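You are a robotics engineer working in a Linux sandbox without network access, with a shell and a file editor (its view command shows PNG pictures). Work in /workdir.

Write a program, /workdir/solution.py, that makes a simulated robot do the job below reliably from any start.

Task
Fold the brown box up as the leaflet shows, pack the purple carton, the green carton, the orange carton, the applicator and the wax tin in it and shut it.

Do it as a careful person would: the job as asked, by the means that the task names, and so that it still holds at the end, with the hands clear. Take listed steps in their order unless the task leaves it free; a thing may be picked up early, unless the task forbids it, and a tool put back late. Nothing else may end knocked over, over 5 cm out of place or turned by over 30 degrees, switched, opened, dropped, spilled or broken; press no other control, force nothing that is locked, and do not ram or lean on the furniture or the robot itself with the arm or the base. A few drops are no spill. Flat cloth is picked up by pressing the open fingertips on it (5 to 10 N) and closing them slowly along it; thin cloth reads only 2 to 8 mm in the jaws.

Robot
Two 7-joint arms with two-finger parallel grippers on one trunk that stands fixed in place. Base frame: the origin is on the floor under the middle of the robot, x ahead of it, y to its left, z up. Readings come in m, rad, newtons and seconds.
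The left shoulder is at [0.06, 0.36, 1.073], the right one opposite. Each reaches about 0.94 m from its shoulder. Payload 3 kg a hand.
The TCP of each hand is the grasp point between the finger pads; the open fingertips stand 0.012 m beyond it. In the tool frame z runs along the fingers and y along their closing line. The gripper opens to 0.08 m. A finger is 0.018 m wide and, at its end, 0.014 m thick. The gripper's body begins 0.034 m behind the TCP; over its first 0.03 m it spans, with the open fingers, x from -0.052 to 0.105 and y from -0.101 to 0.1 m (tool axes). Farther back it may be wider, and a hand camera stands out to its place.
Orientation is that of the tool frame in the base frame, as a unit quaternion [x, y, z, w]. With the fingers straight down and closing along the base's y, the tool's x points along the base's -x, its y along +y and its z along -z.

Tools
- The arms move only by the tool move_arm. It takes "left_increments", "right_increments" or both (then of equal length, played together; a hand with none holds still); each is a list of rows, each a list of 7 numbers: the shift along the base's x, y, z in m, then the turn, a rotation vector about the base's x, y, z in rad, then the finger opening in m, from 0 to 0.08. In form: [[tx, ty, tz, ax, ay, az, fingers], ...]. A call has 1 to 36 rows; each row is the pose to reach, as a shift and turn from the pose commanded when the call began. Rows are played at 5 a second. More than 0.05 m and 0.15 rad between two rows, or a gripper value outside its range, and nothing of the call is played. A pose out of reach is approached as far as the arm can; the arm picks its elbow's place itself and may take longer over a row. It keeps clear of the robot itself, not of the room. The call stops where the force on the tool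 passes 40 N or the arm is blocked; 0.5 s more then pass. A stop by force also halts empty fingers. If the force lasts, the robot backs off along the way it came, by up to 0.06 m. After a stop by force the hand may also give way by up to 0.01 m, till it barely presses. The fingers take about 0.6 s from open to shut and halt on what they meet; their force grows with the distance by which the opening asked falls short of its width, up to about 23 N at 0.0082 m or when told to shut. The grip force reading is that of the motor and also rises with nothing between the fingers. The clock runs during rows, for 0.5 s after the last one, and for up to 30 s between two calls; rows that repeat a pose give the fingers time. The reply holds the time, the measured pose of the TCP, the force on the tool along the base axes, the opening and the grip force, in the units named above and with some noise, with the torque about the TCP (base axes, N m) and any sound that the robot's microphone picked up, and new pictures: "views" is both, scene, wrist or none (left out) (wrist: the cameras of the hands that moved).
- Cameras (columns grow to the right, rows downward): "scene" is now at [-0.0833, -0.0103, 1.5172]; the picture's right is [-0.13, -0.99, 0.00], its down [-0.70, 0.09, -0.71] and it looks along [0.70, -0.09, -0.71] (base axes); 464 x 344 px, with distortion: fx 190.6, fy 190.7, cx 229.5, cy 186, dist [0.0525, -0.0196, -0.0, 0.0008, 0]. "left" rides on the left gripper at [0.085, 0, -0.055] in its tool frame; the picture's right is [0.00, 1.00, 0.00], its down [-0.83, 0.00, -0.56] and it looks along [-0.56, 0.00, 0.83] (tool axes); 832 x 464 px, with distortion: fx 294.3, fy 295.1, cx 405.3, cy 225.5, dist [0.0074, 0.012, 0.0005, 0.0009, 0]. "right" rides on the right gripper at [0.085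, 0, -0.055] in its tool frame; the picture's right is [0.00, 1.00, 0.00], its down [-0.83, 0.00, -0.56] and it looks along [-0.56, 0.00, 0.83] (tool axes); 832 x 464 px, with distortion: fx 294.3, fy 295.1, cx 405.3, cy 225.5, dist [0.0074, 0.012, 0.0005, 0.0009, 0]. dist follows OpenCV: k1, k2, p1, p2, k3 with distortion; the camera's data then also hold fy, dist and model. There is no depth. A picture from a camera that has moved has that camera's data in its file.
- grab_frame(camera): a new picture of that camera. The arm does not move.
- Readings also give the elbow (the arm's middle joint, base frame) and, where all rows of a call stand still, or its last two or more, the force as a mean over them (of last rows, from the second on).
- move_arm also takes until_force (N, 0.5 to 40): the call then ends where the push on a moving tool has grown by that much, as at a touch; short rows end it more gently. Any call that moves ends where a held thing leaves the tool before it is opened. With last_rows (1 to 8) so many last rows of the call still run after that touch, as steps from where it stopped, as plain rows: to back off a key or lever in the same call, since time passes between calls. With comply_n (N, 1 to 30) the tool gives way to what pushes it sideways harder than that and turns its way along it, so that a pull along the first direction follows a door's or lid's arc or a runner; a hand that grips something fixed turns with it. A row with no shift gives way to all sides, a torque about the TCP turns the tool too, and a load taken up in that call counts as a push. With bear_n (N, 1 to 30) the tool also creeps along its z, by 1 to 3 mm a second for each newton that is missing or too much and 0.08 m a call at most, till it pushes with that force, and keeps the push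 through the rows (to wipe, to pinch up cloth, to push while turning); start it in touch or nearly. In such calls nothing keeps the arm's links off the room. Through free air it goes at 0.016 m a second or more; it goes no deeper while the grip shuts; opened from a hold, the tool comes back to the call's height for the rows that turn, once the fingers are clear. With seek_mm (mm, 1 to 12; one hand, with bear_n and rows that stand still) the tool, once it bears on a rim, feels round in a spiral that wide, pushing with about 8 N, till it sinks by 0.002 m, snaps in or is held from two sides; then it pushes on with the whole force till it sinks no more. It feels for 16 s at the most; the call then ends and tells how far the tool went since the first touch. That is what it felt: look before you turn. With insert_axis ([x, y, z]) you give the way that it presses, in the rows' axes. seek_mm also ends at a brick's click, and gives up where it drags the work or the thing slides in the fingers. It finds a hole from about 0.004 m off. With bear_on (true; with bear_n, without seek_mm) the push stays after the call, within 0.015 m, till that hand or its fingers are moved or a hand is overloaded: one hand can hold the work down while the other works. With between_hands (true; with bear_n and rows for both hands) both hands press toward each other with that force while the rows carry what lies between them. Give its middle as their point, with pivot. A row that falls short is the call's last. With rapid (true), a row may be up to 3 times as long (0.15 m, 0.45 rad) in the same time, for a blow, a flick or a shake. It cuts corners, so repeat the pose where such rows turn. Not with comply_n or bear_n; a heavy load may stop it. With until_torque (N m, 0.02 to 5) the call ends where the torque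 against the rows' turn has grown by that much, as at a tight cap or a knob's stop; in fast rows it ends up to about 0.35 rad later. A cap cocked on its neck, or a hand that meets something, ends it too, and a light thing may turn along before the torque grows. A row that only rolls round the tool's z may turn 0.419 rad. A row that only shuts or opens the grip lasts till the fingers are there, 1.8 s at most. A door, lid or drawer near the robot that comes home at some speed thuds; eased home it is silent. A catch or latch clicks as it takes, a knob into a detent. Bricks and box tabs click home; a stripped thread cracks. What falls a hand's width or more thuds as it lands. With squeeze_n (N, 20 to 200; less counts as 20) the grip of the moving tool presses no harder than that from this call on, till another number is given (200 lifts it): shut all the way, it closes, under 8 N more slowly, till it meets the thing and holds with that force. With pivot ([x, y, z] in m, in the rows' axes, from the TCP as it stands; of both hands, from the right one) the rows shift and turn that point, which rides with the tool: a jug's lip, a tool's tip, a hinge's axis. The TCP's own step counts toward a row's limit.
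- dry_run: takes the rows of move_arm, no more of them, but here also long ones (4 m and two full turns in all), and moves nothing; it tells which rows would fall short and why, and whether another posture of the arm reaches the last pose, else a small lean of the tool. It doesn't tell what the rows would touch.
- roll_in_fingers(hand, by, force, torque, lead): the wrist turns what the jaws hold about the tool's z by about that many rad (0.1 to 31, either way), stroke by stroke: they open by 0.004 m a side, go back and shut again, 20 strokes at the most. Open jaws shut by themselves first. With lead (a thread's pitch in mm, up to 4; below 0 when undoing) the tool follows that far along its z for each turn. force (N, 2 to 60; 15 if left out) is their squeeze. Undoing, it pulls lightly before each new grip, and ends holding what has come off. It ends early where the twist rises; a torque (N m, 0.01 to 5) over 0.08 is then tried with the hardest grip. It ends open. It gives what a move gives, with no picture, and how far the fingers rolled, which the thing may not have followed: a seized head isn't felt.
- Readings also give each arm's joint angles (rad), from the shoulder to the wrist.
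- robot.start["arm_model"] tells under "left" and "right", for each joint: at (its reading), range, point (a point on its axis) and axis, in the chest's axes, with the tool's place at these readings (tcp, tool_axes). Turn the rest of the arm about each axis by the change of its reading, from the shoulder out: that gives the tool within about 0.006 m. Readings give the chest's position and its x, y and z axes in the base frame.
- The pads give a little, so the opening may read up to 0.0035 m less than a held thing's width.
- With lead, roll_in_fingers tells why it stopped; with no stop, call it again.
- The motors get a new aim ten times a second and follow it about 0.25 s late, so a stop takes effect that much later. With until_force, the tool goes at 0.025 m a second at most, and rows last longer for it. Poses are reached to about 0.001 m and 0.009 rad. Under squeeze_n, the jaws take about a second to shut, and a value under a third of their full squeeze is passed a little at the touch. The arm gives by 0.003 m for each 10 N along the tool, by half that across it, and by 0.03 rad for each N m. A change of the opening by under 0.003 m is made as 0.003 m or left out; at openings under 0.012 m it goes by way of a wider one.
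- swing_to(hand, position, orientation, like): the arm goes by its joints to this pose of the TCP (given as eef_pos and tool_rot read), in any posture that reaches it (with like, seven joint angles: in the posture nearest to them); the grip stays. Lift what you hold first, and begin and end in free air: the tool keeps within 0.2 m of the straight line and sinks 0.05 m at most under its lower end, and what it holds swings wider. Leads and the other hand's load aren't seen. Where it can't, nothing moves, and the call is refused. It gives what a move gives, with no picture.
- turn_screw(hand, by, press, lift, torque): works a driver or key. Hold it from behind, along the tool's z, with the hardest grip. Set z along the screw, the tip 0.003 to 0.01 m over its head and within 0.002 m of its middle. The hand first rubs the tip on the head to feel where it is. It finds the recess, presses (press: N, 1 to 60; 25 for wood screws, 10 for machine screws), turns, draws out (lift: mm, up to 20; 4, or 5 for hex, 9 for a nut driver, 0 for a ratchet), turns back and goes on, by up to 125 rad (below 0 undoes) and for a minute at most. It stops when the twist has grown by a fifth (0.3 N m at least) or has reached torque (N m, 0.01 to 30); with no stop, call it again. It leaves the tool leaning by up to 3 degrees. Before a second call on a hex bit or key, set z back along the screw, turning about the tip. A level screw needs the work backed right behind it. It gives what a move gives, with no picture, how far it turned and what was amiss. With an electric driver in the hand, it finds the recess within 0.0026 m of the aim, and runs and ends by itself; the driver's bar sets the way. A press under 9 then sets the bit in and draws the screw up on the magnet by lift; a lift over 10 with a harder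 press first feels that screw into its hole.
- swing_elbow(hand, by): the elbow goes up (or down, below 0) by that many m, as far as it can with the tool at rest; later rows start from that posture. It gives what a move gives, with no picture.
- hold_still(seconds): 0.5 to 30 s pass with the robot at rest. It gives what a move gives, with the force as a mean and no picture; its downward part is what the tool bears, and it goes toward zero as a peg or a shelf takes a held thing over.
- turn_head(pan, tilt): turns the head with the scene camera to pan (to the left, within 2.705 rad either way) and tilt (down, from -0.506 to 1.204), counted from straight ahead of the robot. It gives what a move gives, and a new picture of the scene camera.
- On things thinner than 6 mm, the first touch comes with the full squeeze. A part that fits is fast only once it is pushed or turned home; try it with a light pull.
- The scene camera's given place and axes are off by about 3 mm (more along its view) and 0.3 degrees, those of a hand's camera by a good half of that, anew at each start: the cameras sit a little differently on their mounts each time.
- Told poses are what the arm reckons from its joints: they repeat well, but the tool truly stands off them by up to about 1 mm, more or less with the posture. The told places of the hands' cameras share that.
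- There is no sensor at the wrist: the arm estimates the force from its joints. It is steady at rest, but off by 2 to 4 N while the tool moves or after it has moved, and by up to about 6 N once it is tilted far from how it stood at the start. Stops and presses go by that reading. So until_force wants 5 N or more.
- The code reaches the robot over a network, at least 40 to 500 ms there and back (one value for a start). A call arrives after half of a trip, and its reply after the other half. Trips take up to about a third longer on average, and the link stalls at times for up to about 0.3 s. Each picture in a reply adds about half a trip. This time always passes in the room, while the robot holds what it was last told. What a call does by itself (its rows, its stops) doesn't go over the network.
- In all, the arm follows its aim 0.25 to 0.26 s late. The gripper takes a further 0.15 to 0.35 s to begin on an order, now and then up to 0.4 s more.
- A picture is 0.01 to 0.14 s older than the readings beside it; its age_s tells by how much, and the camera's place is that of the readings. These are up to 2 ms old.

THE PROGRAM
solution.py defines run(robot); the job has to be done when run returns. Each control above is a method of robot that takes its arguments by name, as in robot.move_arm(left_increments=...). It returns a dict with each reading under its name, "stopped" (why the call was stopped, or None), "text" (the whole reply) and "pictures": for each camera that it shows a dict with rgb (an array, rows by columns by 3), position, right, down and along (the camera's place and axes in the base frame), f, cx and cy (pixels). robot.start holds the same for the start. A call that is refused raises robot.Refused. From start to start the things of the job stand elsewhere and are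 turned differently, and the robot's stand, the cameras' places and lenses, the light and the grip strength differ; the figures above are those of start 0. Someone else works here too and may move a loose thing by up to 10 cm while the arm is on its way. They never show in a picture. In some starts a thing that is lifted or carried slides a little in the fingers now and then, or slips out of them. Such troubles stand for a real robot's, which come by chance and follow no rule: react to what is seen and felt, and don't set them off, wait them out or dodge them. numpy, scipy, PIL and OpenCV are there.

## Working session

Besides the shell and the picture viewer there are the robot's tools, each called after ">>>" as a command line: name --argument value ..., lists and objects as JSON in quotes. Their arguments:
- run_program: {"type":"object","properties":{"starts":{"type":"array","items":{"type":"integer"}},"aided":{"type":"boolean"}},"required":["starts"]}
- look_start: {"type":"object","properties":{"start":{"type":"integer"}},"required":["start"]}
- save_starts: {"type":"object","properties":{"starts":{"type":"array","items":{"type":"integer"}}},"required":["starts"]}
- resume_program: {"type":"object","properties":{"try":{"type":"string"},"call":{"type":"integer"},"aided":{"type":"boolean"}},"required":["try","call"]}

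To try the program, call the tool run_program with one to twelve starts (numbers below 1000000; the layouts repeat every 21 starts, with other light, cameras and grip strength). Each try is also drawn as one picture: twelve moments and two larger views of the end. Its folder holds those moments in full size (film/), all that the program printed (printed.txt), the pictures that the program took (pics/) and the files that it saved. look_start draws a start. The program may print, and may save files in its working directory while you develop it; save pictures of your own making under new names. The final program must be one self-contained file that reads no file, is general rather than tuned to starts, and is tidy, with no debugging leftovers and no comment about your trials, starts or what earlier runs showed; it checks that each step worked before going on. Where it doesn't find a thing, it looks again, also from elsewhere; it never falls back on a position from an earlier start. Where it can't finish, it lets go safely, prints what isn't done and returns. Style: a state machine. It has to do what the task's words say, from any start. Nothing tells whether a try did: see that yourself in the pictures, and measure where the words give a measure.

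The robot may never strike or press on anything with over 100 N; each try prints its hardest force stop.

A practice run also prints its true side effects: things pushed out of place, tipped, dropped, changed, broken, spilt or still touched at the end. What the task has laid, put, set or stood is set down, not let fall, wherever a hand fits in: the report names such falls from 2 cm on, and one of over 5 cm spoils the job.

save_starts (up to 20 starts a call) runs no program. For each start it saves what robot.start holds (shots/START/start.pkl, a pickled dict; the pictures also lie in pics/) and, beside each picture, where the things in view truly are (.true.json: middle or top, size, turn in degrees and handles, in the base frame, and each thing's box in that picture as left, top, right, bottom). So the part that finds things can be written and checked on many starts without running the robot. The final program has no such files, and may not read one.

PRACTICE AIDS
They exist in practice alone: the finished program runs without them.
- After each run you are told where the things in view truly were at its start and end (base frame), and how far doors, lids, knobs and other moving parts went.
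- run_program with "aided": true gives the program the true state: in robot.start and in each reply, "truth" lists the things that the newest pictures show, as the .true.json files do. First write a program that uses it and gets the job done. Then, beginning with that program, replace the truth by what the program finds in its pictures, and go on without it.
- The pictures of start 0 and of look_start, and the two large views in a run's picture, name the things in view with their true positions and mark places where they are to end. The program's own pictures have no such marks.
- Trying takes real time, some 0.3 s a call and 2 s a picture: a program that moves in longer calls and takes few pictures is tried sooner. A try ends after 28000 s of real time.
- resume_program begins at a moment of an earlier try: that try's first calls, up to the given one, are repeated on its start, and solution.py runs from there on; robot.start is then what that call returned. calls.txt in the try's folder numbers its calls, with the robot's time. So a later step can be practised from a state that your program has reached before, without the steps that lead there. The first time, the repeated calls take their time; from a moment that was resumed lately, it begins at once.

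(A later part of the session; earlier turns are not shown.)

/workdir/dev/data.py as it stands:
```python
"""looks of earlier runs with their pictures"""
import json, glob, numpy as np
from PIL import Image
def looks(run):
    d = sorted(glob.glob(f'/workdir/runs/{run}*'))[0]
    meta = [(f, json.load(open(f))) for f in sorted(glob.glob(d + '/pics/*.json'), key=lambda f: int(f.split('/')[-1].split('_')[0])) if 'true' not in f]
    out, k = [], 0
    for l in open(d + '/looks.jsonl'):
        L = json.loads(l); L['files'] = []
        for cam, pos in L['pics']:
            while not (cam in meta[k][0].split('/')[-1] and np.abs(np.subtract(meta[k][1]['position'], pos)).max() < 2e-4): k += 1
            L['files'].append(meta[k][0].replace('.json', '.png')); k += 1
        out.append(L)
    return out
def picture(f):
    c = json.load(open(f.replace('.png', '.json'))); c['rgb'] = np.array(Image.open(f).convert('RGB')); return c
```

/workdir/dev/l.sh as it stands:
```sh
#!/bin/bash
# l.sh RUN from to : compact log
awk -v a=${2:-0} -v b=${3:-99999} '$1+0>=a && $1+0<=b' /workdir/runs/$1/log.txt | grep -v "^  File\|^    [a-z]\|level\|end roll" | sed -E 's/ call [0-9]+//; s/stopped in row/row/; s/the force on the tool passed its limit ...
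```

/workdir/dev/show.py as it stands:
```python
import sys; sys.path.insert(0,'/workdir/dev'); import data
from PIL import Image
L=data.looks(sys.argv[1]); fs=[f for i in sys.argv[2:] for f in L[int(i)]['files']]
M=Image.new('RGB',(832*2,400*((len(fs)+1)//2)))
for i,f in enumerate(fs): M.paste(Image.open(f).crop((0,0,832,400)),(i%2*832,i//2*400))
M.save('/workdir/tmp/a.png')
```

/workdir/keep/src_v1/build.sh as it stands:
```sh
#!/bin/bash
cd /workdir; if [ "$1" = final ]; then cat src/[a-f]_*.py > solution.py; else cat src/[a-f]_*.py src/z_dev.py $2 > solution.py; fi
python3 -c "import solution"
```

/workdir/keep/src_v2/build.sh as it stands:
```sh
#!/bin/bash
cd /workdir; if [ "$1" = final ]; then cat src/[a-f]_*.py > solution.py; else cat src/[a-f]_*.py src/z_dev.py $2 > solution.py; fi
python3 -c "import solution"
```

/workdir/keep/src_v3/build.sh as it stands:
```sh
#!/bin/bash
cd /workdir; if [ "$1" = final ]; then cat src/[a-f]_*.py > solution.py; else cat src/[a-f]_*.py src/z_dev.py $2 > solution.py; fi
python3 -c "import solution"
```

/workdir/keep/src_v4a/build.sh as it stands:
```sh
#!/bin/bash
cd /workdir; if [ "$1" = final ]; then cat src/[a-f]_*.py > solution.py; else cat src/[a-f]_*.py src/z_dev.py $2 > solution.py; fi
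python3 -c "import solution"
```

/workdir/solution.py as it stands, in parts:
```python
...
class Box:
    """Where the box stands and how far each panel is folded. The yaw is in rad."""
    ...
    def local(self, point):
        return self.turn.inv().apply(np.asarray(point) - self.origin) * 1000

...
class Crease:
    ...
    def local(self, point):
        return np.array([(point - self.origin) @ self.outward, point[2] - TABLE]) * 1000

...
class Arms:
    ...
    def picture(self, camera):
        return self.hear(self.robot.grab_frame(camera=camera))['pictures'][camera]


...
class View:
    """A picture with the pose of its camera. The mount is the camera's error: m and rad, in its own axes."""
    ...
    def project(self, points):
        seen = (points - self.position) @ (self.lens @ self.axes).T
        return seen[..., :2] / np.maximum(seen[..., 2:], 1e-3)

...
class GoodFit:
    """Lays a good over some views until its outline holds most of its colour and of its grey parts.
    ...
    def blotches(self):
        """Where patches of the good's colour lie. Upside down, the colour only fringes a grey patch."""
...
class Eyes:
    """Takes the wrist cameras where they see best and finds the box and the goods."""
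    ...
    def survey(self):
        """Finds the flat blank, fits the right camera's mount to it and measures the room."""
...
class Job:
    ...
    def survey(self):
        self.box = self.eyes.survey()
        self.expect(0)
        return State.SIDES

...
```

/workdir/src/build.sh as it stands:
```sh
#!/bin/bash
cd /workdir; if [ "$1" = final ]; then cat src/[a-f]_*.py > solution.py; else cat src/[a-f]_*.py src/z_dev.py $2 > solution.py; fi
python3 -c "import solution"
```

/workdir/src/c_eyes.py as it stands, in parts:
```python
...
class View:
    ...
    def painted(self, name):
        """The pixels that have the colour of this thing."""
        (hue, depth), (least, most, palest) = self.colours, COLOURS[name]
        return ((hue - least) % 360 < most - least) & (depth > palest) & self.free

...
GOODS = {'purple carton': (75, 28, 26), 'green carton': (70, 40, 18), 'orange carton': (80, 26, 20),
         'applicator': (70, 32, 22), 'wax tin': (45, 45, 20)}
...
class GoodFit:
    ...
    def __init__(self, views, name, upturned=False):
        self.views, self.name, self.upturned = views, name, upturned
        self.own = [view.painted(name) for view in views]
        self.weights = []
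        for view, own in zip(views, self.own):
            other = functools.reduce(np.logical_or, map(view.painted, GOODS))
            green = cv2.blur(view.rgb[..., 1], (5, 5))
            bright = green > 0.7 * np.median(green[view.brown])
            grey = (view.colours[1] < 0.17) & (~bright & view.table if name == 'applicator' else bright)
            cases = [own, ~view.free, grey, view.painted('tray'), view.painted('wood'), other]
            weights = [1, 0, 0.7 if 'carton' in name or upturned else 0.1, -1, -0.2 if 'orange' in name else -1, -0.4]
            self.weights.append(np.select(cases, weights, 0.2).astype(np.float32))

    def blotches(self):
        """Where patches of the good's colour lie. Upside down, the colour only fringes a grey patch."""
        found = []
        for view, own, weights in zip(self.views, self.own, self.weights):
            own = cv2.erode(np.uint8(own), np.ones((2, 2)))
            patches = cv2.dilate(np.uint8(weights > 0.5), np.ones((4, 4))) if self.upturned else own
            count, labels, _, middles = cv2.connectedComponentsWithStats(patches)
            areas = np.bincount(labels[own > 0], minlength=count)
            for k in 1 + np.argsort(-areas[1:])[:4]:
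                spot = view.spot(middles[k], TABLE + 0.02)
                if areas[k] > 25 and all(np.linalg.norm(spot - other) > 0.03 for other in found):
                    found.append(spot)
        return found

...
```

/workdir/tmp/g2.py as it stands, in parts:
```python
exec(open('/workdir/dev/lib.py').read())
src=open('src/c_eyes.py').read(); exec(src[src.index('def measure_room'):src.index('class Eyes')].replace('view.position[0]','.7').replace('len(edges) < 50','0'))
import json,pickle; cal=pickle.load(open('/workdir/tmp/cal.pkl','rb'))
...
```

```bash
cd /workdir && cat src/f_job.py; cat tmp/fall.py; cat tmp/drops.py; for i in 1 2 3 4 5; do echo "-- d$i"; cat tmp/d$i.py; done; cat dev/p.sh
```

```text
# ---------------------------------------------------------------------------- the job

class State(enum.Enum):
    SURVEY = 'find the blank'
    SIDES = 'fold the sides up'
    EARS = 'fold the ears in'
    INNER = 'raise the inner wall'
    FRONT = 'raise the front wall'
    LOCK = 'lock the front wall with its tabs'
    FLAP = "fold the lid's flap"
    WINGS = "fold the lid's wings"
    BACK = 'raise the back wall'
    PACK = 'pack the goods'
    SHUT = 'shut the lid'
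    DONE = 'done'


class Job:
    """The state machine. Each state's method makes at most one move and gives the next state.

    After each move the box is looked at, and the state judges the outcome from what is seen.
    """

    VISITS = {State.SURVEY: 4, State.SIDES: 50, State.EARS: 20, State.INNER: 40, State.FRONT: 12, State.LOCK: 10,
              State.FLAP: 40, State.WINGS: 40, State.BACK: 16, State.PACK: 40, State.SHUT: 10}

    def __init__(self, robot):
        self.arms = Arms(robot)
        self.hands = Hands(self.arms)
        self.eyes = Eyes(self.arms)
        self.packer = Packer(self.arms, self.eyes)
        self.state = State.SURVEY
        self.box = None
        self.due = None         # the look that the last move calls for
        self.strokes = collections.Counter()    # how often each choice of strokes has come up for a panel
        self.misses = collections.Counter()     # how often each good has been reached for since it was last set down
        self.packed = []        # the goods that were last seen in the box
        self.pressed = False    # whether the lid has been pressed home since it was last swung

    def run(self):
        visits, trouble = collections.Counter(), ''
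        while self.state is not State.DONE and visits[self.state] < self.VISITS[self.state]:
            visits[self.state] += 1
            try:
                if trouble:
                    trouble = ''
                    self.withdraw()
                if self.due:
                    self.box, self.due = self.eyes.look(self.box, *self.due), None
                self.state = getattr(self, self.state.name.lower())()
            except Setback as setback:
                trouble = f' ({setback})'
        self.withdraw()
        if self.state is not State.DONE:
            left = list(State)[list(State).index(self.state):-1]
            print(f'Could not {self.state.value}{trouble}. Not done: ' + '; '.join(state.value for state in left) + '.')

    def withdraw(self):
        """Lets go and parks both hands, as far as they can."""
        for step in (self.hands.retreat, lambda: self.arms.park(LEFT), lambda: self.arms.park(RIGHT)):
            with contextlib.suppress(Setback):
                step()

    def expect(self, focus, *moved):
        """Notes which panels the coming move will fold, and the Y at which to look afterwards."""
        self.due = focus, moved

    def fold_of(self, name):
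        return self.box.folds[name]

    # ---- keeping the box where the hands can work on it

    def workplace(self, front, rear):
        """The place by the table's edge with that many mm free towards the tray and the towel."""
        room = self.eyes.room
        x = room.edge + (0.11 if room.edge < 0.545 else 0.10)
        tray, towel = (p[np.abs(p[:, 0] - x) < 0.11, 1] for p in (room.tray, room.towel))
        y = max(-0.19, towel.max(initial=-1) + rear / 1000)
        return Box(x, min(y, tray.min(initial=1) - front / 1000), math.pi, self.box.folds)

    def bring_to(self, goal, focus, inward=25, sideways=20, askew=6):
        """Carries the box to the goal if it has strayed too far. Tells whether it did."""
        off = goal.local(self.box.origin)
        if abs(off[0]) < inward and abs(off[1]) < sideways and abs(math.degrees(wrap(self.box.yaw - goal.yaw))) < askew:
            return False
        self.expect(focus)
        self.hands.carry(self.box, goal)
        self.box = goal
        return True

    def bend_on(self, name, focus, most):
        """The next stroke on a panel, chosen by how far it stands up. If one fails, another gets its turn."""
        crease, hands = Crease(self.box, name, most=most, table_edge=self.eyes.room.edge), self.hands
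        if crease.overhangs and crease.fold < 28:
            strokes = hands.bend,
        else:
            strokes = next(strokes for below, *strokes in (
                (FLAT, hands.pry), (11, hands.pry, hands.bend), (20, hands.bend, hands.bend, hands.pry),
                (28, hands.bend, hands.bend, hands.turn_up), (60, hands.turn_up, hands.bend), (180, hands.overfold))
                if crease.fold < below)
        tried = self.strokes[(name, *strokes)]
        self.strokes[(name, *strokes)] += 1
        self.expect(focus, name)
        strokes[tried % len(strokes)](crease)

    def fold_held(self, move, name, most):
        """One hand holds the sheet down while the other makes the move."""
        hold = HOLDS[name]
        worker = OTHER[hold.hand]
        self.expect(0, name)
        self.arms.park(worker)
        self.hands.press_sheet(self.box, hold)
        move(worker, self.box, name, most)
        self.arms.park(worker)
        self.hands.stop_pressing(hold.hand)

    # ---- the states

    def survey(self):
        self.box = self.eyes.survey()
        self.expect(0)
        return State.SIDES

    def sides(self):
        if self.fold_of('near side') > 52 and self.bring_to(self.workplace(230, 385), 0):
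            return State.SIDES
        for side in SIDES:
            if self.fold_of(side) < 19:
                self.bend_on(side, 0, 66)
            elif self.fold_of(side) < 79:
                self.fold_held(self.hands.push_side, side, 147)
            else:
                continue
            return State.SIDES
        return State.EARS

    def ears(self):
        for ear in BACK_EARS + FRONT_EARS:
            least, most = (40, 105) if ear in BACK_EARS else (72, 138)
            if self.fold_of(ear) < least:
                if not self.bring_to(self.workplace(230, 385), 0, 12, 12, 4):
                    self.fold_held(self.hands.sweep_ear, ear, most)
                return State.EARS
        return State.INNER

    def inner(self):
        if Crease(self.box, 'ridge').fold >= 50:
            return State.FRONT
        if not self.bring_to(self.workplace(230, 385), -70):
            self.bend_on('ridge', -70, 130)
        return State.INNER

    def front(self):
        if self.fold_of('front') > 20:
            self.arms.clicked = False
            return State.LOCK
        if not self.bring_to(self.workplace(200, 385), -70, 12, 12, 4):
            self.expect(-70, 'front', 'ridge')
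            self.hands.press_back_ears(self.box)
            self.hands.pull_front(self.box)
            self.hands.stop_pressing(RIGHT)
        return State.FRONT

    def lock(self):
        """The wall is locked once its tabs have clicked and its ridge is felt at the right height."""
        wall = ['front', 'ridge', 'inner']
        self.expect(-70, *wall, *BACK_EARS)
        if not self.arms.clicked:
            self.hands.roll_front(self.box)
            self.box.folds.update(dict.fromkeys([*wall, *SIDES, *FRONT_EARS], 90.0))
        elif 52.5 < self.hands.press_ridge(self.box) < 57.5:
            self.box.folds.update(dict.fromkeys(wall, 90.0))
            self.expect(150)
            return State.FLAP
        else:
            self.arms.clicked = False
        return State.LOCK

    def flap(self):
        if self.fold_of('flap') >= 99:
            return State.WINGS
        if not self.bring_to(self.workplace(130, 460), 220):
            self.bend_on('flap', 220, 178)
        return State.FLAP

    def wings(self):
        for wing in WINGS:
            if self.fold_of(wing) < 48:
                if not self.bring_to(self.workplace(130, 460), 220, 20, 50):
                    self.bend_on(wing, 220, 93)
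                return State.WINGS
        return State.BACK

    def back(self):
        slope = self.fold_of('back') + self.fold_of('lid')
        if slope > 24:
            self.expect(-50)
            return State.PACK
        if self.bring_to(self.workplace(215, 350), 150, 12, 12, 4):
            return State.BACK
        lacking = [ear for ear in BACK_EARS if self.fold_of(ear) < 76]
        self.expect(100, *lacking or ['back', 'lid'])
        self.arms.park(RIGHT)
        self.hands.grip_near_side(self.box, -30, 18)
        for ear in lacking:
            self.hands.tuck_ear(self.box, ear)
        if not lacking and slope < 9:
            self.hands.lift_lid(self.box)
        elif not lacking:
            self.hands.raise_back(self.box)
        self.hands.release_near_side()
        return State.BACK

    def pack(self):
        """A good that has fallen into the box is taken up again and set down in its place, if that can be done."""
        self.expect(-50)
        self.eyes.fallen |= self.packer.unplaced
        goods = self.eyes.find_goods(self.box, self.packed)
        self.packed = [good for good in goods if self.box.holds(good.foot)]
        loose = [good for good in goods if not self.box.holds(good.foot)]
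        fallen = [good for good in self.packed if good.name in self.packer.unplaced and self.misses[good.name] < 6]
        for good in sorted(fallen + loose, key=lambda good: self.misses[good.name] // 4):   # listed order, unless stuck
            others = [other for other in goods if other is not good] + tray_rim(self.eyes.room.tray)
            if grasp := plan_grasp([RIGHT, LEFT], good, self.box, others):
                self.misses[good.name] += 1
                self.packer.pack(good, grasp, self.box, others)
                self.misses[good.name] = 0
                return State.PACK
        if loose:
            raise Setback(f'the {loose[0].name} is out of reach')
        self.expect(100)
        return State.SHUT

    def shut(self):
        gape = 180 - self.fold_of('back') - self.fold_of('lid')
        self.expect(0, 'back', 'lid')
        if gape < 6 and self.pressed:
            return State.DONE
        self.pressed = False
        if gape < 25:
            self.pressed = self.hands.press_lid(self.box) < 55.2
            self.box.folds.update(back=90.0, lid=90.0 if self.pressed else 75.0)
        elif (slope := self.hands.shut_lid(self.box)) > 160:
            self.box.folds.update(dict.fromkeys(['back', *WINGS, *BACK_EARS], 90.0), lid=slope - 90)
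        else:
            self.box.folds.update(back=60.0, lid=25.0)
        return State.SHUT


def run(robot):
    Job(robot).run()
# all two-view fits of goods with the fallen postures, against truth
import sys,time; sys.path[:0]=['/workdir','/workdir/dev']
import solution as S, data, off, numpy as np, math
from multiprocessing import Pool
eyes=S.Eyes(None); m,eyes.room=off.survey(S,'108_start105')
jobs=[]
for run in sys.argv[1:]:
    seen=set()
    for l in data.looks(run):
        if l['kind']!='box': continue
        for n in S.GOODS:
            t=l['things'].get(n)
            if t and (key:=(n,*np.round(t['centre'],2),t['tilt']//8)) not in seen: seen.add(key); jobs.append((run,l,n,t))
def one(j):
    run,l,n,t=j; eyes.fallen={n}; box=S.Box(*l['est'])
    g=S._find_good(eyes,n,[S.View(data.picture(f),m) for f in l['files']],box)
    if not g: return f'{run[:3]} {l["t"]:.0f} {n[:3]} t{t["tilt"]} {box.local(t["centre"]).round()} None'
    e=(g.foot+S.UP*g.size[2]/2000-t['centre'])*1000; y=0 if n==S.TIN else S.wrap(g.yaw-t['yaw'],180)
    if np.abs(e).max()>7.5 or abs(y)>6 or 70<t['tilt']<110: return f'{run[:3]} {l["t"]:.0f} {n[:3]} t{t["tilt"]} {box.local(t["centre"]).round()} e{e.round()} {y:.0f}d est tilt {g.tilt} {g.size}'
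with Pool(2) as P: R=P.map(one,jobs)
print(len(R),'fits'); print(*filter(None,R),sep='\n')

# forced drops for practice: DROPS[name] = list of (hand, Y or share) consumed in turn
_carry = Packer.carry
def carry(self, grasp, *waypoints, **options):
    name, hand, A, box = grasp.good.name, grasp.hand, self.arms, Dev.job.box
    todo = [d for d in DROPS.get(name, []) if d[0] == hand]
    if options.get('step') == 0.03 and todo:
        (tip0, turn0), (tip1, turn1) = A.aim[hand], waypoints[-1][:2]
        y0, y1, y = box.local(tip0)[1], box.local(tip1)[1], todo[0][1]
        s = y if hand == LEFT else (y - y0) / (y1 - y0 + 1e-9)
        if 0 <= s <= 1.001 and (hand == LEFT or y1 > y0):
            DROPS[name].remove(todo[0]); path = A.interpolate(hand, waypoints[-1:], 0.002); tip, turn, _ = path[min(len(path) - 1, int(s * len(path)))]
            A.move(hand, (tip, turn), step=0.03); A.set_jaws(hand, min(80, grasp.good.size[1] + 8)); A.shift(hand, UP * 0.05); A.set_jaws(hand, 0)
            log('   FORCED DROP', name, box.local(tip).round())
    return _carry(self, grasp, *waypoints, **options)
Packer.carry = carry

_jp = Job.pack
def jpack(self):
    Dev.bad = getattr(Dev, 'bad', 0) + 1
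    if Dev.bad > 6: raise RuntimeError('stuck')
    r = _jp(self); Dev.bad = 0
    if r is State.SHUT and not globals().get('SHUT'): return State.DONE
    return r
Job.pack = jpack
def run(robot):
    take(robot.start); job = Dev.job = Job(Spy(robot))
    import sys; sys.path.insert(0,'/workdir/dev'); import off, data, types
    job.eyes.mount[RIGHT], job.eyes.room = off.survey(types.SimpleNamespace(**globals()), '108_start105')
    f=dict.fromkeys(HINGED,90.); f.update({'back':29,'lid':1,'flap':100,'near wing':52,'far wing':52,'near back ear':88,'far back ear':88})
    job.box=Box(.632,-.186,math.pi+math.radians(1),f); job.state=State.PACK; job.expect(-50); Job.VISITS[State.PACK]=50
    try: job.run(); print('END', job.state, Dev.t); log('END', job.state)
    except Exception as e:
        log(traceback.format_exc()[-900:]); print('FAILED', repr(e)[:200])
-- d1

DROPS = {'purple carton': [(RIGHT, -115), (RIGHT, -88)], 'green carton': [(RIGHT, -62), (RIGHT, -20)], 'orange carton': [(LEFT, 0.3), (RIGHT, -105)],
         'applicator': [(RIGHT, -55)], 'wax tin': [(RIGHT, -105), (RIGHT, -20)]}
-- d2

DROPS = {'purple carton': [(RIGHT, -123)], 'green carton': [(RIGHT, -125), (RIGHT, -5)], 'orange carton': [(RIGHT, -50)],
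         'applicator': [(RIGHT, -75), (RIGHT, -40)], 'wax tin': [(RIGHT, -105), (RIGHT, -20)]}
-- d3

DROPS = {'purple carton': [(LEFT, 0.25), (RIGHT, -70)], 'green carton': [(LEFT, 0.3), (RIGHT, -100)], 'orange carton': [(RIGHT, -80)],
         'applicator': [(RIGHT, -75), (RIGHT, -40)], 'wax tin': [(RIGHT, -105), (RIGHT, -20)]}
-- d4
SHUT = True
DROPS = {'purple carton': [(LEFT, 0.25), (RIGHT, -108)], 'green carton': [(RIGHT, -84)], 'orange carton': [(LEFT, 0.15), (RIGHT, -66)],
         'applicator': [(RIGHT, -75), (RIGHT, -40)], 'wax tin': [(LEFT, 0.4), (RIGHT, -105), (RIGHT, -72), (RIGHT, -20)]}
-- d5
SHUT = True
DROPS = {'applicator': [(RIGHT, -40)], 'wax tin': [(LEFT, 0.4), (RIGHT, -105), (RIGHT, -72), (RIGHT, -20)]}
_ji = Job.__init__
def ji(self, robot):
    _ji(self, robot); self.eyes.fallen = set(GOODS) - {TIN}; self.packer.unplaced = {'applicator'}
Job.__init__ = ji
#!/bin/bash
# packing log of the latest run (or $1)
cd /workdir; W=190 dev/l.sh ${1:-$(ls runs | tail -1)} ${2:-0} | grep -v "moved\|parked\|slipped out" | sed -E 's/ \| +\(0\.6[^|]*//; s/carton //; s/pitch /p/; s/open /o/' | sed -E "/ goods /s/[a-z]{3}\([^)]*\)E\([^)]*t180\) //g" | awk '$2=="goods"{printf "\n"} {if($2!="goods")$1=""; printf "%s;", $0} END{print ""}' | sed -E 's/ +/ /g' | cut -c1-330
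```

```bash
cd /workdir; ls runs | tail -8; src/build.sh dev; time OMP_NUM_THREADS=1 python3 tmp/fall.py 116_start105 2>&1 | tail -30; nproc
```

```text
109_start105
110_start105
111_start105
112_start105
113_start105
114_start105
115_start105
116_start105
15 fits
116 2532 wax t180 [ -17. -165.   10.] None
116 2591 wax t86 [ 35. -58.  26.] e[ 1. -2. -1.] 0d est tilt 90 (45, 45, 20)
116 2629 wax t180 [  19. -189.   10.] None
116 2686 wax t171 [-20. -22.  36.] None
2
real	0m20.258s
user	0m24.809s
sys	0m1.737s
```

```bash
cd /workdir && dev/p.sh 116_start105 | tail -30; cat tmp/show.py; cat src/z_dev.py
```

```text
;
 2276 goods app(0.580,-0.127,85)E(2,-3,0,-1d,t62) in: 4; hover app(0.581,-0.127,86)E(3,-3,0,-0d,t62); pick applicator right p0 o46 rise 28 h 9; to [ 20. -170. 3.];
 2312 goods in: 3; hover app(0.611,0.014,-89); pick applicator right p0 o46 rise 0 h 9; to [ 50. -34. 3.]; FORCED DROP applicator [ 49. -40. 83.];
 2355 goods in: 4; hover app(0.582,-0.157,-89)E(-1,-10,0,0d,t0); pick applicator left p0 o48 rise 3 h 9; to [ 20. -170. 3.];
 2403 goods in: 3; hover app(0.615,-0.017,-90); pick applicator right p0 o46 rise 0 h 9; to [ 50. -34. 3.];
 2440 goods in: 4; hover wax(0.638,0.185,4); pick wax tin left p0 o59 rise 4 h 9; to [ 20. -170. 3.]; FORCED DROP wax tin [ 3. -290. 55.];
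 2487 goods in: 4; hover wax(0.614,0.063,15); pick wax tin right p0 o59 rise 0 h 9; to [-40. 50. 3.]; FORCED DROP wax tin [ -11. -105. 83.];
 2546 goods in: 4; hover wax(0.651,-0.025,-16)E(2,-2,0,0d,t180); pick wax tin right p0 o59 rise 0 h 9; to [-40. 50. 3.]; FORCED DROP wax tin [-28. -71. 83.];
 2591 goods wax(0.600,-0.132,76)E(1,-2,-1,0d,t86) in: pur[-51. -22.] gre[48. 43.] ora[ -3. -15.] app[ 72. -30.] ; hover wax(0.602,-0.127,74)E(3,3,2,0d,t86); pick wax tin right p0 o59 rise 15 h 12; to [ 20. -170. 3.];
 2643 goods in: 4; hover wax(0.616,-0.001,-26)E(3,-2,0,0d,t180); pick wax tin right p0 o59 rise 0 h 9; to [-40. 50. 3.]; FORCED DROP wax tin [-24. -20. 83.];
 2704 goods wax(0.630,-0.144,7)E(-24,22,32,0d,t171) in: pur[-51. -22.] gre[48. 42.] ora[ -5. -15.] app[ 72. -30.; hover wax(0.640,-0.180,-2)E(-14,-14,32,0d,t171); hover wax(0.645,-0.182,31)E(-9,-16,32,0d,t171); pick wax tin right p0 o59 rise 58 h 9; SETBACK the wax tin is not between the fingers;
 2756 goods wax(0.631,-0.144,7)E(-23,22,32,0d,t171) in: pur[-51. -22.] gre[48. 42.] ora[ -5. -15.] app[ 72. -30.; hover wax(0.641,-0.180,10)E(-13,-14,32,0d,t171); hover wax(0.645,-0.183,8)E(-9,-17,32,0d,t171); pick wax tin right p0 o59 rise 58 h 9; SETBACK the wax tin is not between the fingers;
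 2808 goods wax(0.631,-0.145,7)E(-23,21,32,0d,t171) in: pur[-51. -22.] gre[48. 42.] ora[ -4. -15.] app[ 72. -30.; hover wax(0.641,-0.180,-35)E(-13,-14,32,0d,t171); hover wax(0.645,-0.183,2)E(-9,-17,32,0d,t171); pick wax tin right p0 o59 rise 58 h 9; SETBACK the wax tin is not between the fingers;
 2861 goods wax(0.630,-0.144,-13)E(-24,22,32,0d,t171) in: pur[-52. -21.] gre[48. 43.] ora[ -5. -15.] app[ 72. -2; hover wax(0.641,-0.180,26)E(-13,-14,32,0d,t171); hover wax(0.645,-0.183,12)E(-9,-17,32,0d,t171); pick wax tin right p0 o59 rise 58 h 9; SETBACK the wax tin is not between the fingers;
 2914 goods wax(0.630,-0.145,25)E(-24,21,32,0d,t171) in: pur[-51. -22.] gre[48. 42.] ora[ -5. -15.] app[ 72. -30; hover wax(0.641,-0.181,24)E(-13,-15,32,0d,t171); hover wax(0.645,-0.183,1)E(-9,-17,32,0d,t171); pick wax tin right p0 o59 rise 58 h 9; SETBACK the wax tin is not between the fingers; Traceback (most recent call last)
import sys; sys.path[:0]=['/workdir','/workdir/dev']
import data
from PIL import Image
L=data.looks(sys.argv[1]); t=float(sys.argv[2])
b=[l for l in L if l['kind']=='box' and l['t']>t][0]
im=Image.new('RGB',(1664,464))
for i,f in enumerate(b['files'][:2]): im.paste(Image.open(f),(i*832,0))
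im.save('/workdir/tmp/a.png')


# ============================================================================ DEV SHIM
import json, traceback, time
np.set_printoptions(precision=3, suppress=True, linewidth=160)
TRUE_NAME = {'near side': 'right side', 'far side': 'left side', 'near front ear': 'right front ear', 'near back ear': 'right back ear',
             'far front ear': 'left front ear', 'far back ear': 'left back ear', 'front': 'front wall', 'ridge': 'wall top', 'inner': 'inner wall',
             'back': 'back wall', 'lid': 'lid', 'flap': 'lid flap', 'near wing': 'right lid wing', 'far wing': 'left lid wing'}
SHORT = dict(zip(TRUE_NAME, 'RS LS RFE RBE LFE LBE FW WT IW BW LID FL RW LW'.split()))
class Dev:
    things = {}; fresh = {}; pics = []; folds = dict.fromkeys(HINGED, 0.0); shown = dict(folds); t = 0; job = None; room = None; tol = 7.5
def log(*a):
    with open('log.txt', 'a') as f: print(f'{Dev.t:5.0f}', *a, file=f)
def take(rep):
    Dev.t = rep.get('time_s', Dev.t)
    for t in rep.get('truth', []) or []:
        old = Dev.things.get(t['name'])
        if old and t['name'] in list(GOODS) + ['blue goods tray'] and np.linalg.norm(np.subtract(old['centre'], t['centre'])) > 0.003:
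            log('   moved', t['name'], old['centre'], '->', t['centre'], t['yaw'], t['tilt'])
        Dev.things[t['name']] = Dev.fresh[t['name']] = t
    for n, tn in TRUE_NAME.items():
        if 'brown box ' + tn in Dev.things: Dev.folds[n] = Dev.things['brown box ' + tn]['now']
def true_box():
    if 'brown box' not in Dev.things: return None
    b = Dev.things['brown box']; box = Box(*b['centre'][:2], math.radians(b['yaw']), Dev.folds)
    P, Q = [[0, 0]], [b['centre'][:2]]
    F = panel_frames(Dev.folds)
    for n, tn in TRUE_NAME.items():
        t = Dev.fresh.get('brown box ' + tn)
        if t and n in MIDDLE:
            R, s = F[n]; P.append((R[0] @ [*MIDDLE[n], 1.5] + s[0])[:2] / 1000); Q.append(t['centre'][:2])
    if len(P) > 3 and 'brown box' in Dev.fresh and Dev.folds['lid'] < 20:
        P, Q = np.array(P), np.array(Q); p, q = P - P.mean(0), Q - Q.mean(0)
        yaw = math.atan2((p[:, 0] * q[:, 1] - p[:, 1] * q[:, 0]).sum(), (p * q).sum())
        o = Q.mean(0) - Rot.from_euler('z', yaw).as_matrix()[:2, :2] @ P.mean(0)
        box = Box(*o, yaw, Dev.folds)
    return box
MIDDLE = {'near side': (128, 0), 'far side': (-128, 0), 'front': (0, -118), 'back': (0, 118), 'lid': (0, 230.75), 'ridge': (0, -148), 'flap': (0, 339.5)}
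def describe(box):
    ch = ' '.join(f'{SHORT[n]}={v:.0f}' for n, v in box.folds.items() if abs(v - Dev.shown[n]) > 1.5)
    Dev.shown.update({n: v for n, v in box.folds.items() if abs(v - Dev.shown[n]) > 1.5})
    return f'({box.origin[0]:.3f},{box.origin[1]:.3f},{math.degrees(wrap(box.yaw - math.pi)):+.1f}) {ch}'
def record(kind, **more):
    with open('looks.jsonl', 'a') as f:
        f.write(json.dumps({'kind': kind, 't': Dev.t, 'pics': Dev.pics, 'things': Dev.fresh, 'folds': Dev.folds, **more}) + '\n')
    Dev.pics = []
def dump(box): return box and [*map(float, box.origin[:2]), float(box.yaw), dict(box.folds)]
class Spy:
    def __init__(self, robot): self.r = robot; self.start = robot.start; self.Refused = robot.Refused; self.calls = 0
    def __getattr__(self, name):
        def call(**kw):
            rep = getattr(self.r, name)(**kw); self.calls += 1
            if name != 'grab_frame' and not Dev.pics: Dev.fresh = {}
            take(rep)
            if name == 'grab_frame': Dev.pics.append([kw['camera'], [float(v) for v in rep['pictures'][kw['camera']]['position']]])
            if rep['stopped'] and 'as was asked' not in rep['stopped']: log('   STOP', rep['stopped'][:75])
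            for l in rep['text'].split('\n'):
                if any(w in l.lower() for w in ('sound', 'click', 'heard', 'thud')): log('   SOUND', l[:120])
            return rep
        return call
_arrived = Arms.arrived
def arrived(self, hand):
    ok = _arrived(self, hand)
    if not ok:
        (tip, turn), (aim, aim_turn) = self.pose(hand), self.aim[hand]
        log('   short', hand, aim, f'by {np.linalg.norm(tip - aim):.3f} {(turn * aim_turn.inv()).magnitude():.2f} stretch {stretch(hand, aim, aim_turn):.3f} F', self.force(hand).round(), [f.name for f in traceback.extract_stack()[-7:-2]][:4], self.reply[hand + '_joint angles'])
    return ok
Arms.arrived = arrived
_park = Arms.park
def park(self, hand):
    _park(self, hand); q = np.array(self.reply[hand + '_joint angles'])
    if np.abs(q - Dev.parked.get(hand, 9)).max() > 0.3: Dev.parked[hand] = q; log('   parked', hand, q.round(2))
Arms.park = park; Dev.parked = {}
def traced(name):
    f = getattr(Hands, name)
    def g(self, *a, **k):
        log(name, *[x for x in a if isinstance(x, (str, int, float))], *[f'fold {x.fold:.0f} w {x.width}' for x in a if isinstance(x, Crease)], f'call {self.arms.robot.calls}')
        r = f(self, *a, **k)
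        if r is not None: log('   ->', r)
        return r
    setattr(Hands, name, g)
for _n in 'pry bend turn_up overfold push_side carry sweep_ear tuck_ear pull_front roll_front press_ridge lift_lid raise_back shut_lid press_lid tuck_flap'.split(): traced(_n)
_step_off = Hands.step_off
def step_off(self, crease):
    A = self.arms; f = A.force(RIGHT); roll = self.roll_of(crease); g = A.gap(RIGHT)
    log(f'   end roll {roll:.1f} inset {-(crease.local(A.tip(RIGHT))[0] - (g / 2 + 9) * cosd(roll)):.1f} gap {g:.1f} grip {A.grip(RIGHT):.0f} F {f @ crease.outward:.0f},{f[2]:.0f}')
    _step_off(self, crease)
Hands.step_off = step_off
_level = Hands.level
def level(self, crease, gap, table, force):
    ok = _level(self, crease, gap, table, force)
    log(f'   level table {table:.2f} roll {self.roll_of(crease):.2f} high {self.height_of(crease, gap / 2) - table:.2f} F {self.arms.force(RIGHT)[2]:.0f} e {(crease.point(crease.width, 0)[0] - Dev.job.eyes.room.edge) * 1000:.0f}')
    return ok
Hands.level = level
def note(self, tag):
    if tag.startswith('lost'): return log('  ', tag[:150])
    if not Dev.things: return log('  ', tag, self.arms.force(RIGHT).round(), self.arms.force(LEFT).round())
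    take(self.arms.robot.r.grab_frame(camera='scene'))
    log('  ', tag, describe(true_box()), Dev.things['brown box']['tilt'], self.arms.force(RIGHT).round(), self.arms.force(LEFT).round())
_seat = Hands.seat_tabs
def seat(self):
    _seat(self); note(self, 'seated')
Hands.seat_tabs = seat
def _init(self, text): Exception.__init__(self, text); log('   SETBACK', text)
Setback.__init__ = _init
def errors(box, names):
    t = true_box()
    if t is None: return ''
    e, y = t.local(box.origin), math.degrees(wrap(box.yaw - t.yaw))
    out = f' E({e[0]:.1f},{e[1]:.1f},{y:.1f})' if np.abs(e).max() > 1.6 or abs(y) > 0.5 else ''
    return out + ''.join(f' E:{SHORT[n]}{box.folds[n] - t.folds[n]:+.0f}' for n in HINGED if abs(box.folds[n] - t.folds[n]) > (2.5 if n in names else 6)
                         and not (t.folds['front'] > 80 and n in FRONT_EARS + ['ridge', 'inner']))
_track = BoxFit.track
def track(self, moved):
    prior = dump(self.box); ok = _track(self, moved)
    record('box', prior=prior, moved=list(moved), true=dump(true_box()), est=dump(self.box), ok=bool(ok), mount=list(Dev.job.eyes.mount[RIGHT]))
    log('   box' if ok else '   NOBOX', describe(true_box() or self.box) + errors(self.box, moved), f'q{self.quality(PANELS):.2f}')
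    return ok
BoxFit.track = track
_survey = Eyes.survey
def survey(self):
    box = _survey(self); room = self.room
    record('survey', true=dump(true_box()), est=dump(box), mount=list(self.mount[RIGHT]))
    log(f'room edge {room.edge:.3f} tray {room.tray.min(0)} {room.tray.max(0)} towel {room.towel[:, 1].max(initial=-1):.3f} mount {(self.mount[RIGHT] * 1000).round(1)}', describe(box) + errors(box, []))
    return box
Eyes.survey = survey
def good_text(g):
    if g is None: return 'None'
    t = Dev.fresh.get(g.name); out = f'{g.name[:3]}({g.foot[0]:.3f},{g.foot[1]:.3f},{wrap(g.yaw, 180):.0f})' + ('S' if g.size != GOODS[g.name] else '')
    if t:
        e = (g.foot + UP * g.size[2] / 2000 - t['centre']) * 1000; y = 0 if g.name == TIN else wrap(g.yaw - t['yaw'], 180)
        if np.abs(e).max() > Dev.tol or abs(y) > 4 or t['tilt'] > 4: out += f"E({e[0]:.0f},{e[1]:.0f},{e[2]:.0f},{y:.0f}d,t{t['tilt']})"
    return out
_find_goods = Eyes.find_goods
def find_goods(self, box, packed):
    try: goods = _find_goods(self, box, packed)
    finally: record('goods')
    log('   goods', *[good_text(g) for g in goods if 'E(' in good_text(g)], 'in:', *[f'{g.name[:3]}{box.local(g.foot)[:2].round()}' for g in goods if box.holds(g.foot)][-5:] if sum(box.holds(g.foot) for g in goods) > 4 else [sum(box.holds(g.foot) for g in goods)])
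    return goods
Eyes.find_goods = find_goods
_find_good = Eyes.find_good
def find_good(self, name, views, box, near=None):
    g = _find_good(self, name, views, box, near)
    if near is not None: record('good', name=name); log('   hover', good_text(g))
    return g
Eyes.find_good = find_good
_pick = Packer.pick
def pick(self, grasp):
    log('pick', grasp.good.name, grasp.hand, f'pitch {grasp.pitch} open {grasp.opening:.0f} rise {(grasp.good.foot[2] - TABLE) * 1000:.0f} h {grasp.height * 1000:.0f} call {self.arms.robot.calls}'); Dev.hand = grasp.hand
    _pick(self, grasp)
Packer.pick = pick
_put = Packer.put
def put(self, grasp, foot, *a, **k):
    log('   to', Dev.job.box.local(foot).round())
    ok = _put(self, grasp, foot, *a, **k)
    if not ok: log('   put failed', grasp.good.name)
    return ok
Packer.put = put
def run(robot):
    take(robot.start); job = Dev.job = Job(Spy(robot))
    try: job.run(); print('END', job.state, Dev.t); log('END', job.state)
    except Exception as e:
        log(traceback.format_exc()[-900:]); print('FAILED', repr(e)[:200])
def restore(job, run, t):
    """the state of the job as it was before time t in an earlier run"""
    import sys; sys.path.insert(0, '/workdir/dev'); import data
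    L = data.looks(run); last = [l for l in L if l['t'] <= t and l['kind'] == 'box'][-1]; first = [l for l in L if l['kind'] == 'survey'][-1]
    job.eyes.mount[RIGHT] = np.array(last['mount']); job.box = Box(*last['est']); Dev.folds.update(last['folds']); Dev.things.update(last['things'])
    job.eyes.room = measure_room([View(data.picture(f)) for f in first['files'][:-5] + first['files'][-2:]])
    job.arms.clicked = job.box.folds['front'] > 80
```

```bash
cd /workdir && python3 tmp/show.py 116_start105 2680
```

```text
(no output)
```

View /workdir/tmp/a.png

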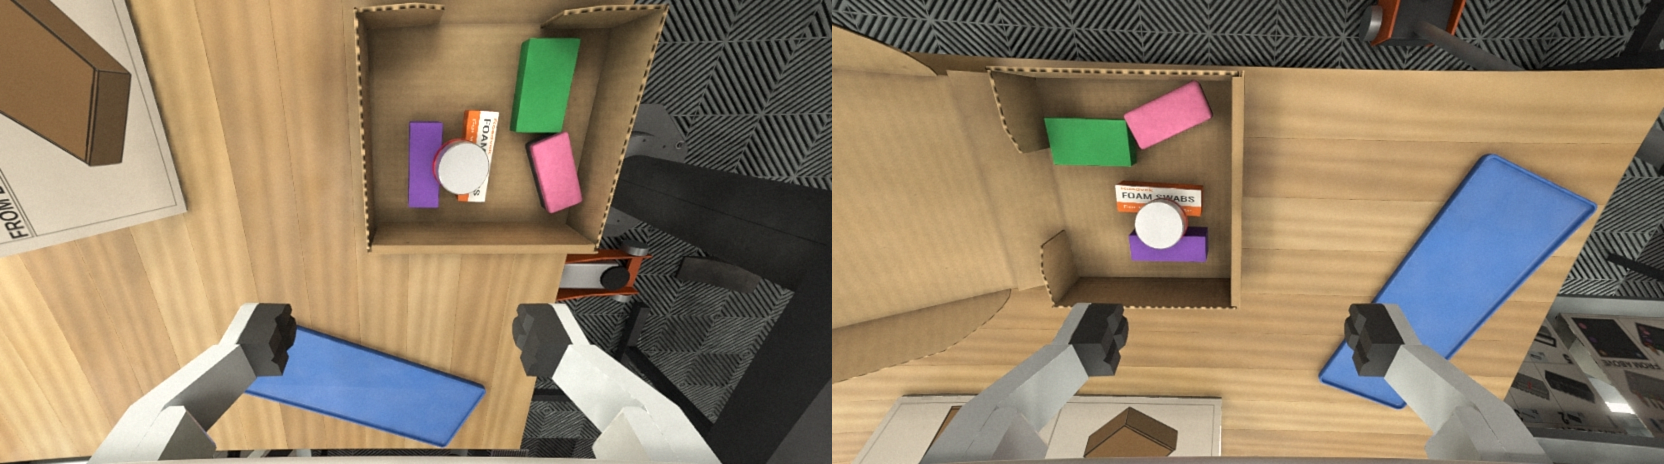

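```bash
cd /workdir && cat > tmp/dbg.py <<'E'
import sys; sys.path[:0]=['/workdir','/workdir/dev']
import solution as S, data, off, numpy as np, cv2
from PIL import Image
eyes=S.Eyes(None); m,eyes.room=off.survey(S,'108_start105')
L=[l for l in data.looks('116_start105') if l['kind']=='box']
rows=[]
for t in (2532,2629,2686):
    l=min(L,key=lambda l:abs(l['t']-t)); box=S.Box(*l['est']); V=[S.View(data.picture(f),m) for f in l['files']]
    for up in (False,True):
        F=S.GoodFit(V,S.TIN,up); print(t,up,[box.local(s).round() for s in F.blotches()],[o.sum() for o in F.own], box.local(l['things'][S.TIN]['centre']).round())
    row=[]
    for v,w in zip(V,F.weights):
        c=v.project(np.array(l['things'][S.TIN]['centre'])).astype(int); x0,y0=max(0,c[0]-70),max(0,c[1]-70)
        a=v.rgb[y0:y0+140,x0:x0+140]; b=np.uint8((w[y0:y0+140,x0:x0+140]+1)*127)
        row+=[cv2.resize(a,(280,280)),cv2.resize(np.dstack([b]*3),(280,280),interpolation=0)]
    rows.append(np.hstack(row))
Image.fromarray(np.vstack(rows)).save('tmp/a.png')
E
OMP_NUM_THREADS=1 python3 tmp/dbg.py
```

```text
2532 False [] [np.int64(63), np.int64(162)] [ -17. -165.   10.]
2532 True [] [np.int64(63), np.int64(162)] [ -17. -165.   10.]
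2629 False [] [np.int64(62), np.int64(128)] [  19. -189.   10.]
2629 True [] [np.int64(62), np.int64(128)] [  19. -189.   10.]
2686 False [] [np.int64(83), np.int64(152)] [-20. -22.  36.]
2686 True [] [np.int64(83), np.int64(152)] [-20. -22.  36.]
```

View /workdir/tmp/a.png

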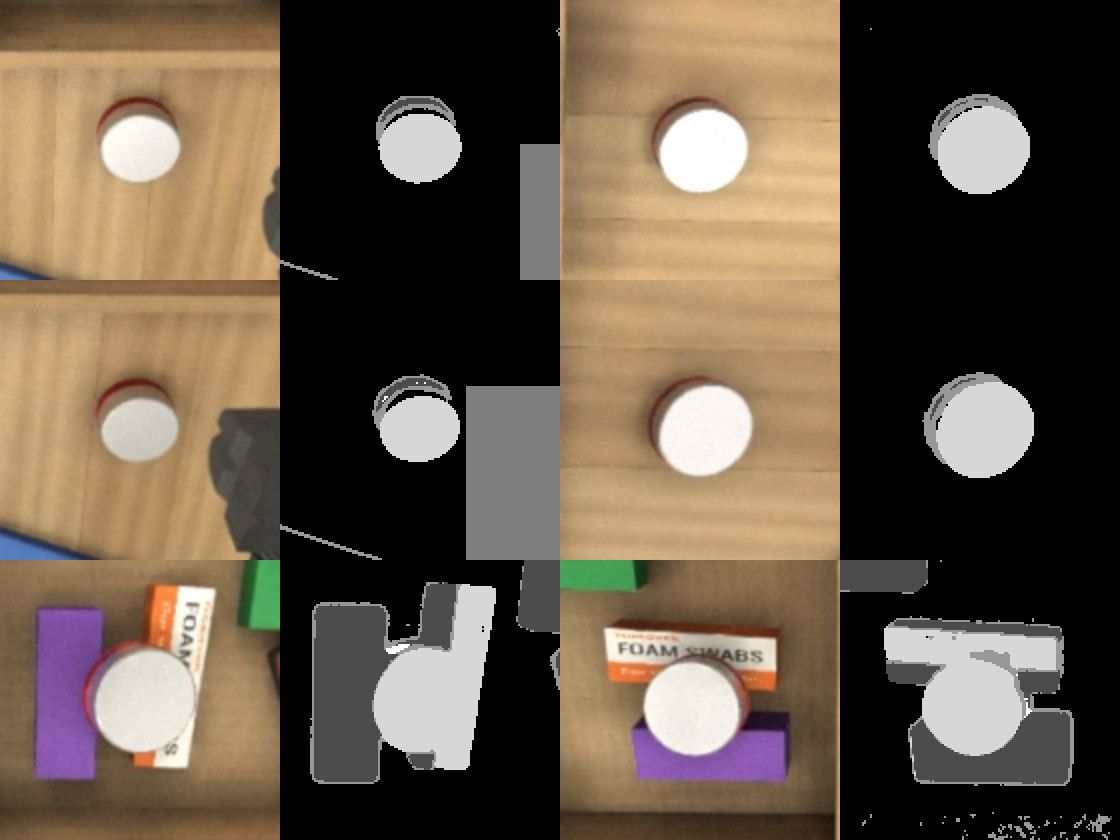

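```bash
cd /workdir && R="111_start105 112_start105 113_start105 114_start105 115_start105 116_start105"; OMP_NUM_THREADS=1 python3 tmp/fall.py $R > tmp/fall_before.txt 2>&1
python3 - <<'E'
p='src/c_eyes.py'; s=open(p).read()
a="""        self.own = [view.painted(name) for view in views]
        self.weights = []
        for view, own in zip(views, self.own):
            other = functools.reduce(np.logical_or, map(view.painted, GOODS))
"""
b="""        self.coloured, self.weights = [], []
        for view in views:
            own, other = view.painted(name), functools.reduce(np.logical_or, map(view.painted, GOODS))
            self.coloured.append(other if upturned else own)
"""
assert a in s; s=s.replace(a,b)
a='''        """Where patches of the good's colour lie. Upside down, the colour only fringes a grey patch."""
        found = []
        for view, own, weights in zip(self.views, self.own, self.weights):
            own = cv2.erode(np.uint8(own), np.ones((2, 2)))
            patches = cv2.dilate(np.uint8(weights > 0.5), np.ones((4, 4))) if self.upturned else own
            count, labels, _, middles = cv2.connectedComponentsWithStats(patches)
            areas = np.bincount(labels[own > 0], minlength=count)
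'''
b='''        """Where patches of the good's colour lie. Upside down, it is a grey patch with a fringe of some colour."""
        found = []
        for view, coloured, weights in zip(self.views, self.coloured, self.weights):
            coloured = cv2.erode(np.uint8(coloured), np.ones((2, 2)))
            patches = cv2.dilate(np.uint8(weights > 0.5), np.ones((8, 8))) if self.upturned else coloured
            count, labels, _, middles = cv2.connectedComponentsWithStats(patches)
            areas = np.bincount(labels[coloured > 0], minlength=count)
'''
assert a in s; s=s.replace(a,b)
open(p,'w').write(s)
E
src/build.sh dev; OMP_NUM_THREADS=1 python3 tmp/fall.py $R > tmp/fall_after.txt 2>&1; cat tmp/fall_before.txt; echo; diff tmp/fall_before.txt tmp/fall_after.txt
```

```text
119 fits
111 1629 pur t0 [-244. -271.   17.] None
111 1629 gre t0 [-185. -297.   13.] None
112 1628 pur t0 [-244. -271.   17.] None
112 1628 gre t0 [-185. -297.   13.] None
112 1689 gre t0 [-187. -295.   13.] None
113 1629 pur t0 [-244. -272.   17.] None
113 1629 gre t0 [-184. -298.   13.] None
113 1694 pur t18 [-173. -221.   24.] None
113 1694 gre t0 [-187. -295.   13.] None
114 1628 pur t0 [-245. -271.   17.] None
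114 1628 gre t0 [-185. -297.   13.] None
114 1693 pur t11 [-168. -220.   20.] None
114 2260 app t90 [ 56. -49.  38.] e[ 2. -3.  0.] -10d est tilt 90 (70, 32, 22)
114 2306 app t90 [ 61. -56.  38.] e[ 1. -2.  0.] -25d est tilt 90 (70, 32, 22)
115 2503 pur t180 [-52. -24.  16.] None
115 2503 gre t180 [48. 41. 12.] None
115 2503 ora t0 [ -3. -15.  13.] None
115 2503 app t52 [ 52. -59.  37.] None
115 2503 wax t60 [-11. -67.  41.] None
115 2568 ora t0 [ -2. -14.  13.] None
115 2633 app t57 [ 52. -61.  38.] None
115 2667 ora t0 [ -2. -14.  13.] None
115 2735 gre t180 [49. 41. 12.] None
115 2796 app t53 [ 52. -61.  38.] None
115 2796 wax t50 [-12. -67.  38.] None
115 2828 app t59 [ 52. -62.  39.] None
116 2532 wax t180 [ -17. -165.   10.] None
116 2591 wax t86 [ 35. -58.  26.] e[ 1. -2. -1.] 0d est tilt 90 (45, 45, 20)
116 2629 wax t180 [  19. -189.   10.] None
116 2686 wax t171 [-20. -22.  36.] None

30,31d29
< 116 2629 wax t180 [  19. -189.   10.] None
< 116 2686 wax t171 [-20. -22.  36.] None
```

```bash
cd /workdir && dev/p.sh 115_start105 | tail -14 | cut -c1-260; python3 tmp/show.py 115_start105 2500
```

```text
;
 2274 goods app(0.579,-0.125,-6)E(1,-1,-1,88d,t62) in: 4; hover wax(0.638,0.185,-10); pick wax tin left p0 o59 rise 4 h 9; to [ 20. -170. 3.]; FORCED DROP wax tin [ 2. -291. 55.];
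 2324 goods app(0.578,-0.125,-7)E(0,-1,-1,87d,t62) in: 4; hover wax(0.615,0.065,-30); pick wax tin right p0 o59 rise 0 h 9; to [-40. 50. 3.]; FORCED DROP wax tin [ -12. -105. 83.];
 2371 goods app(0.578,-0.125,-8)E(0,-1,-1,86d,t62) in: 4; hover wax(0.601,0.035,30); pick wax tin right p0 o59 rise 0 h 9; to [-40. 50. 3.]; FORCED DROP wax tin [-10. -70. 83.];
 2418 goods app(0.578,-0.125,-10)E(0,-1,-1,84d,t62) wax(0.643,-0.124,-28)E(2,-5,-6,0d,t62) in: pur[-51. -21.] g; shut_lid; -> 165.13513513513513; press_lid; tuck_flap; -> 73.2000239904519; press_lid; -> 74.50011993103966; press_lid; -> 74.50000000000001; press
```

View /workdir/tmp/a.png

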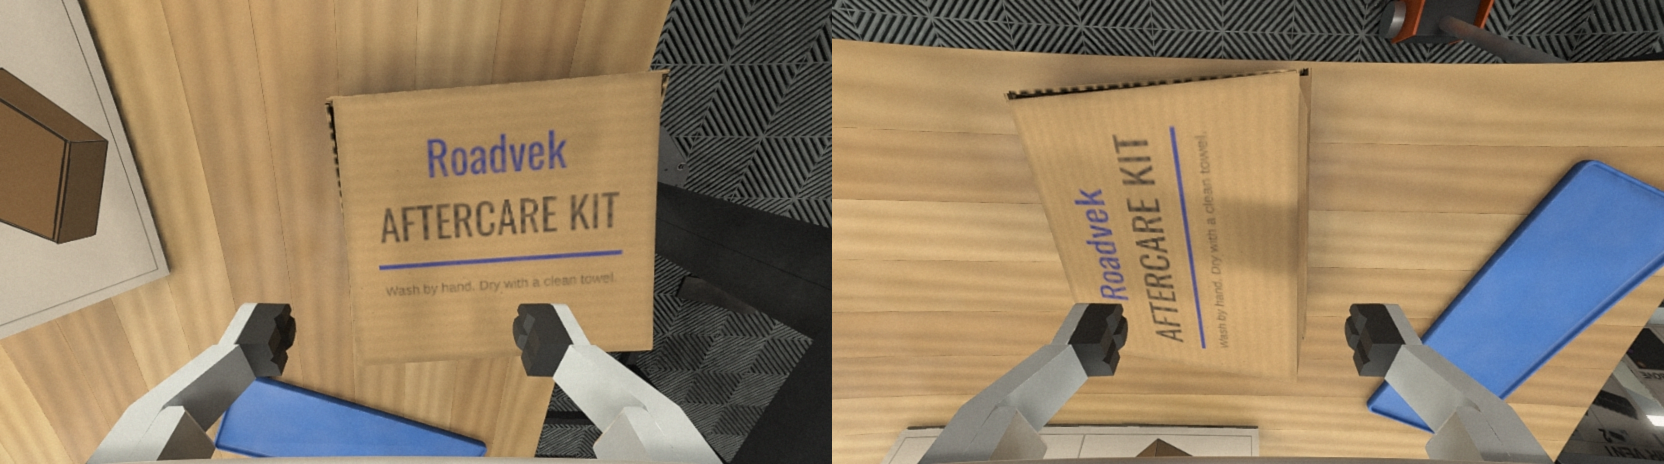

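```bash
cd /workdir; cat tmp/d5.py tmp/drops.py > tmp/x.py; src/build.sh dev tmp/x.py
```

```text
(no output)
```

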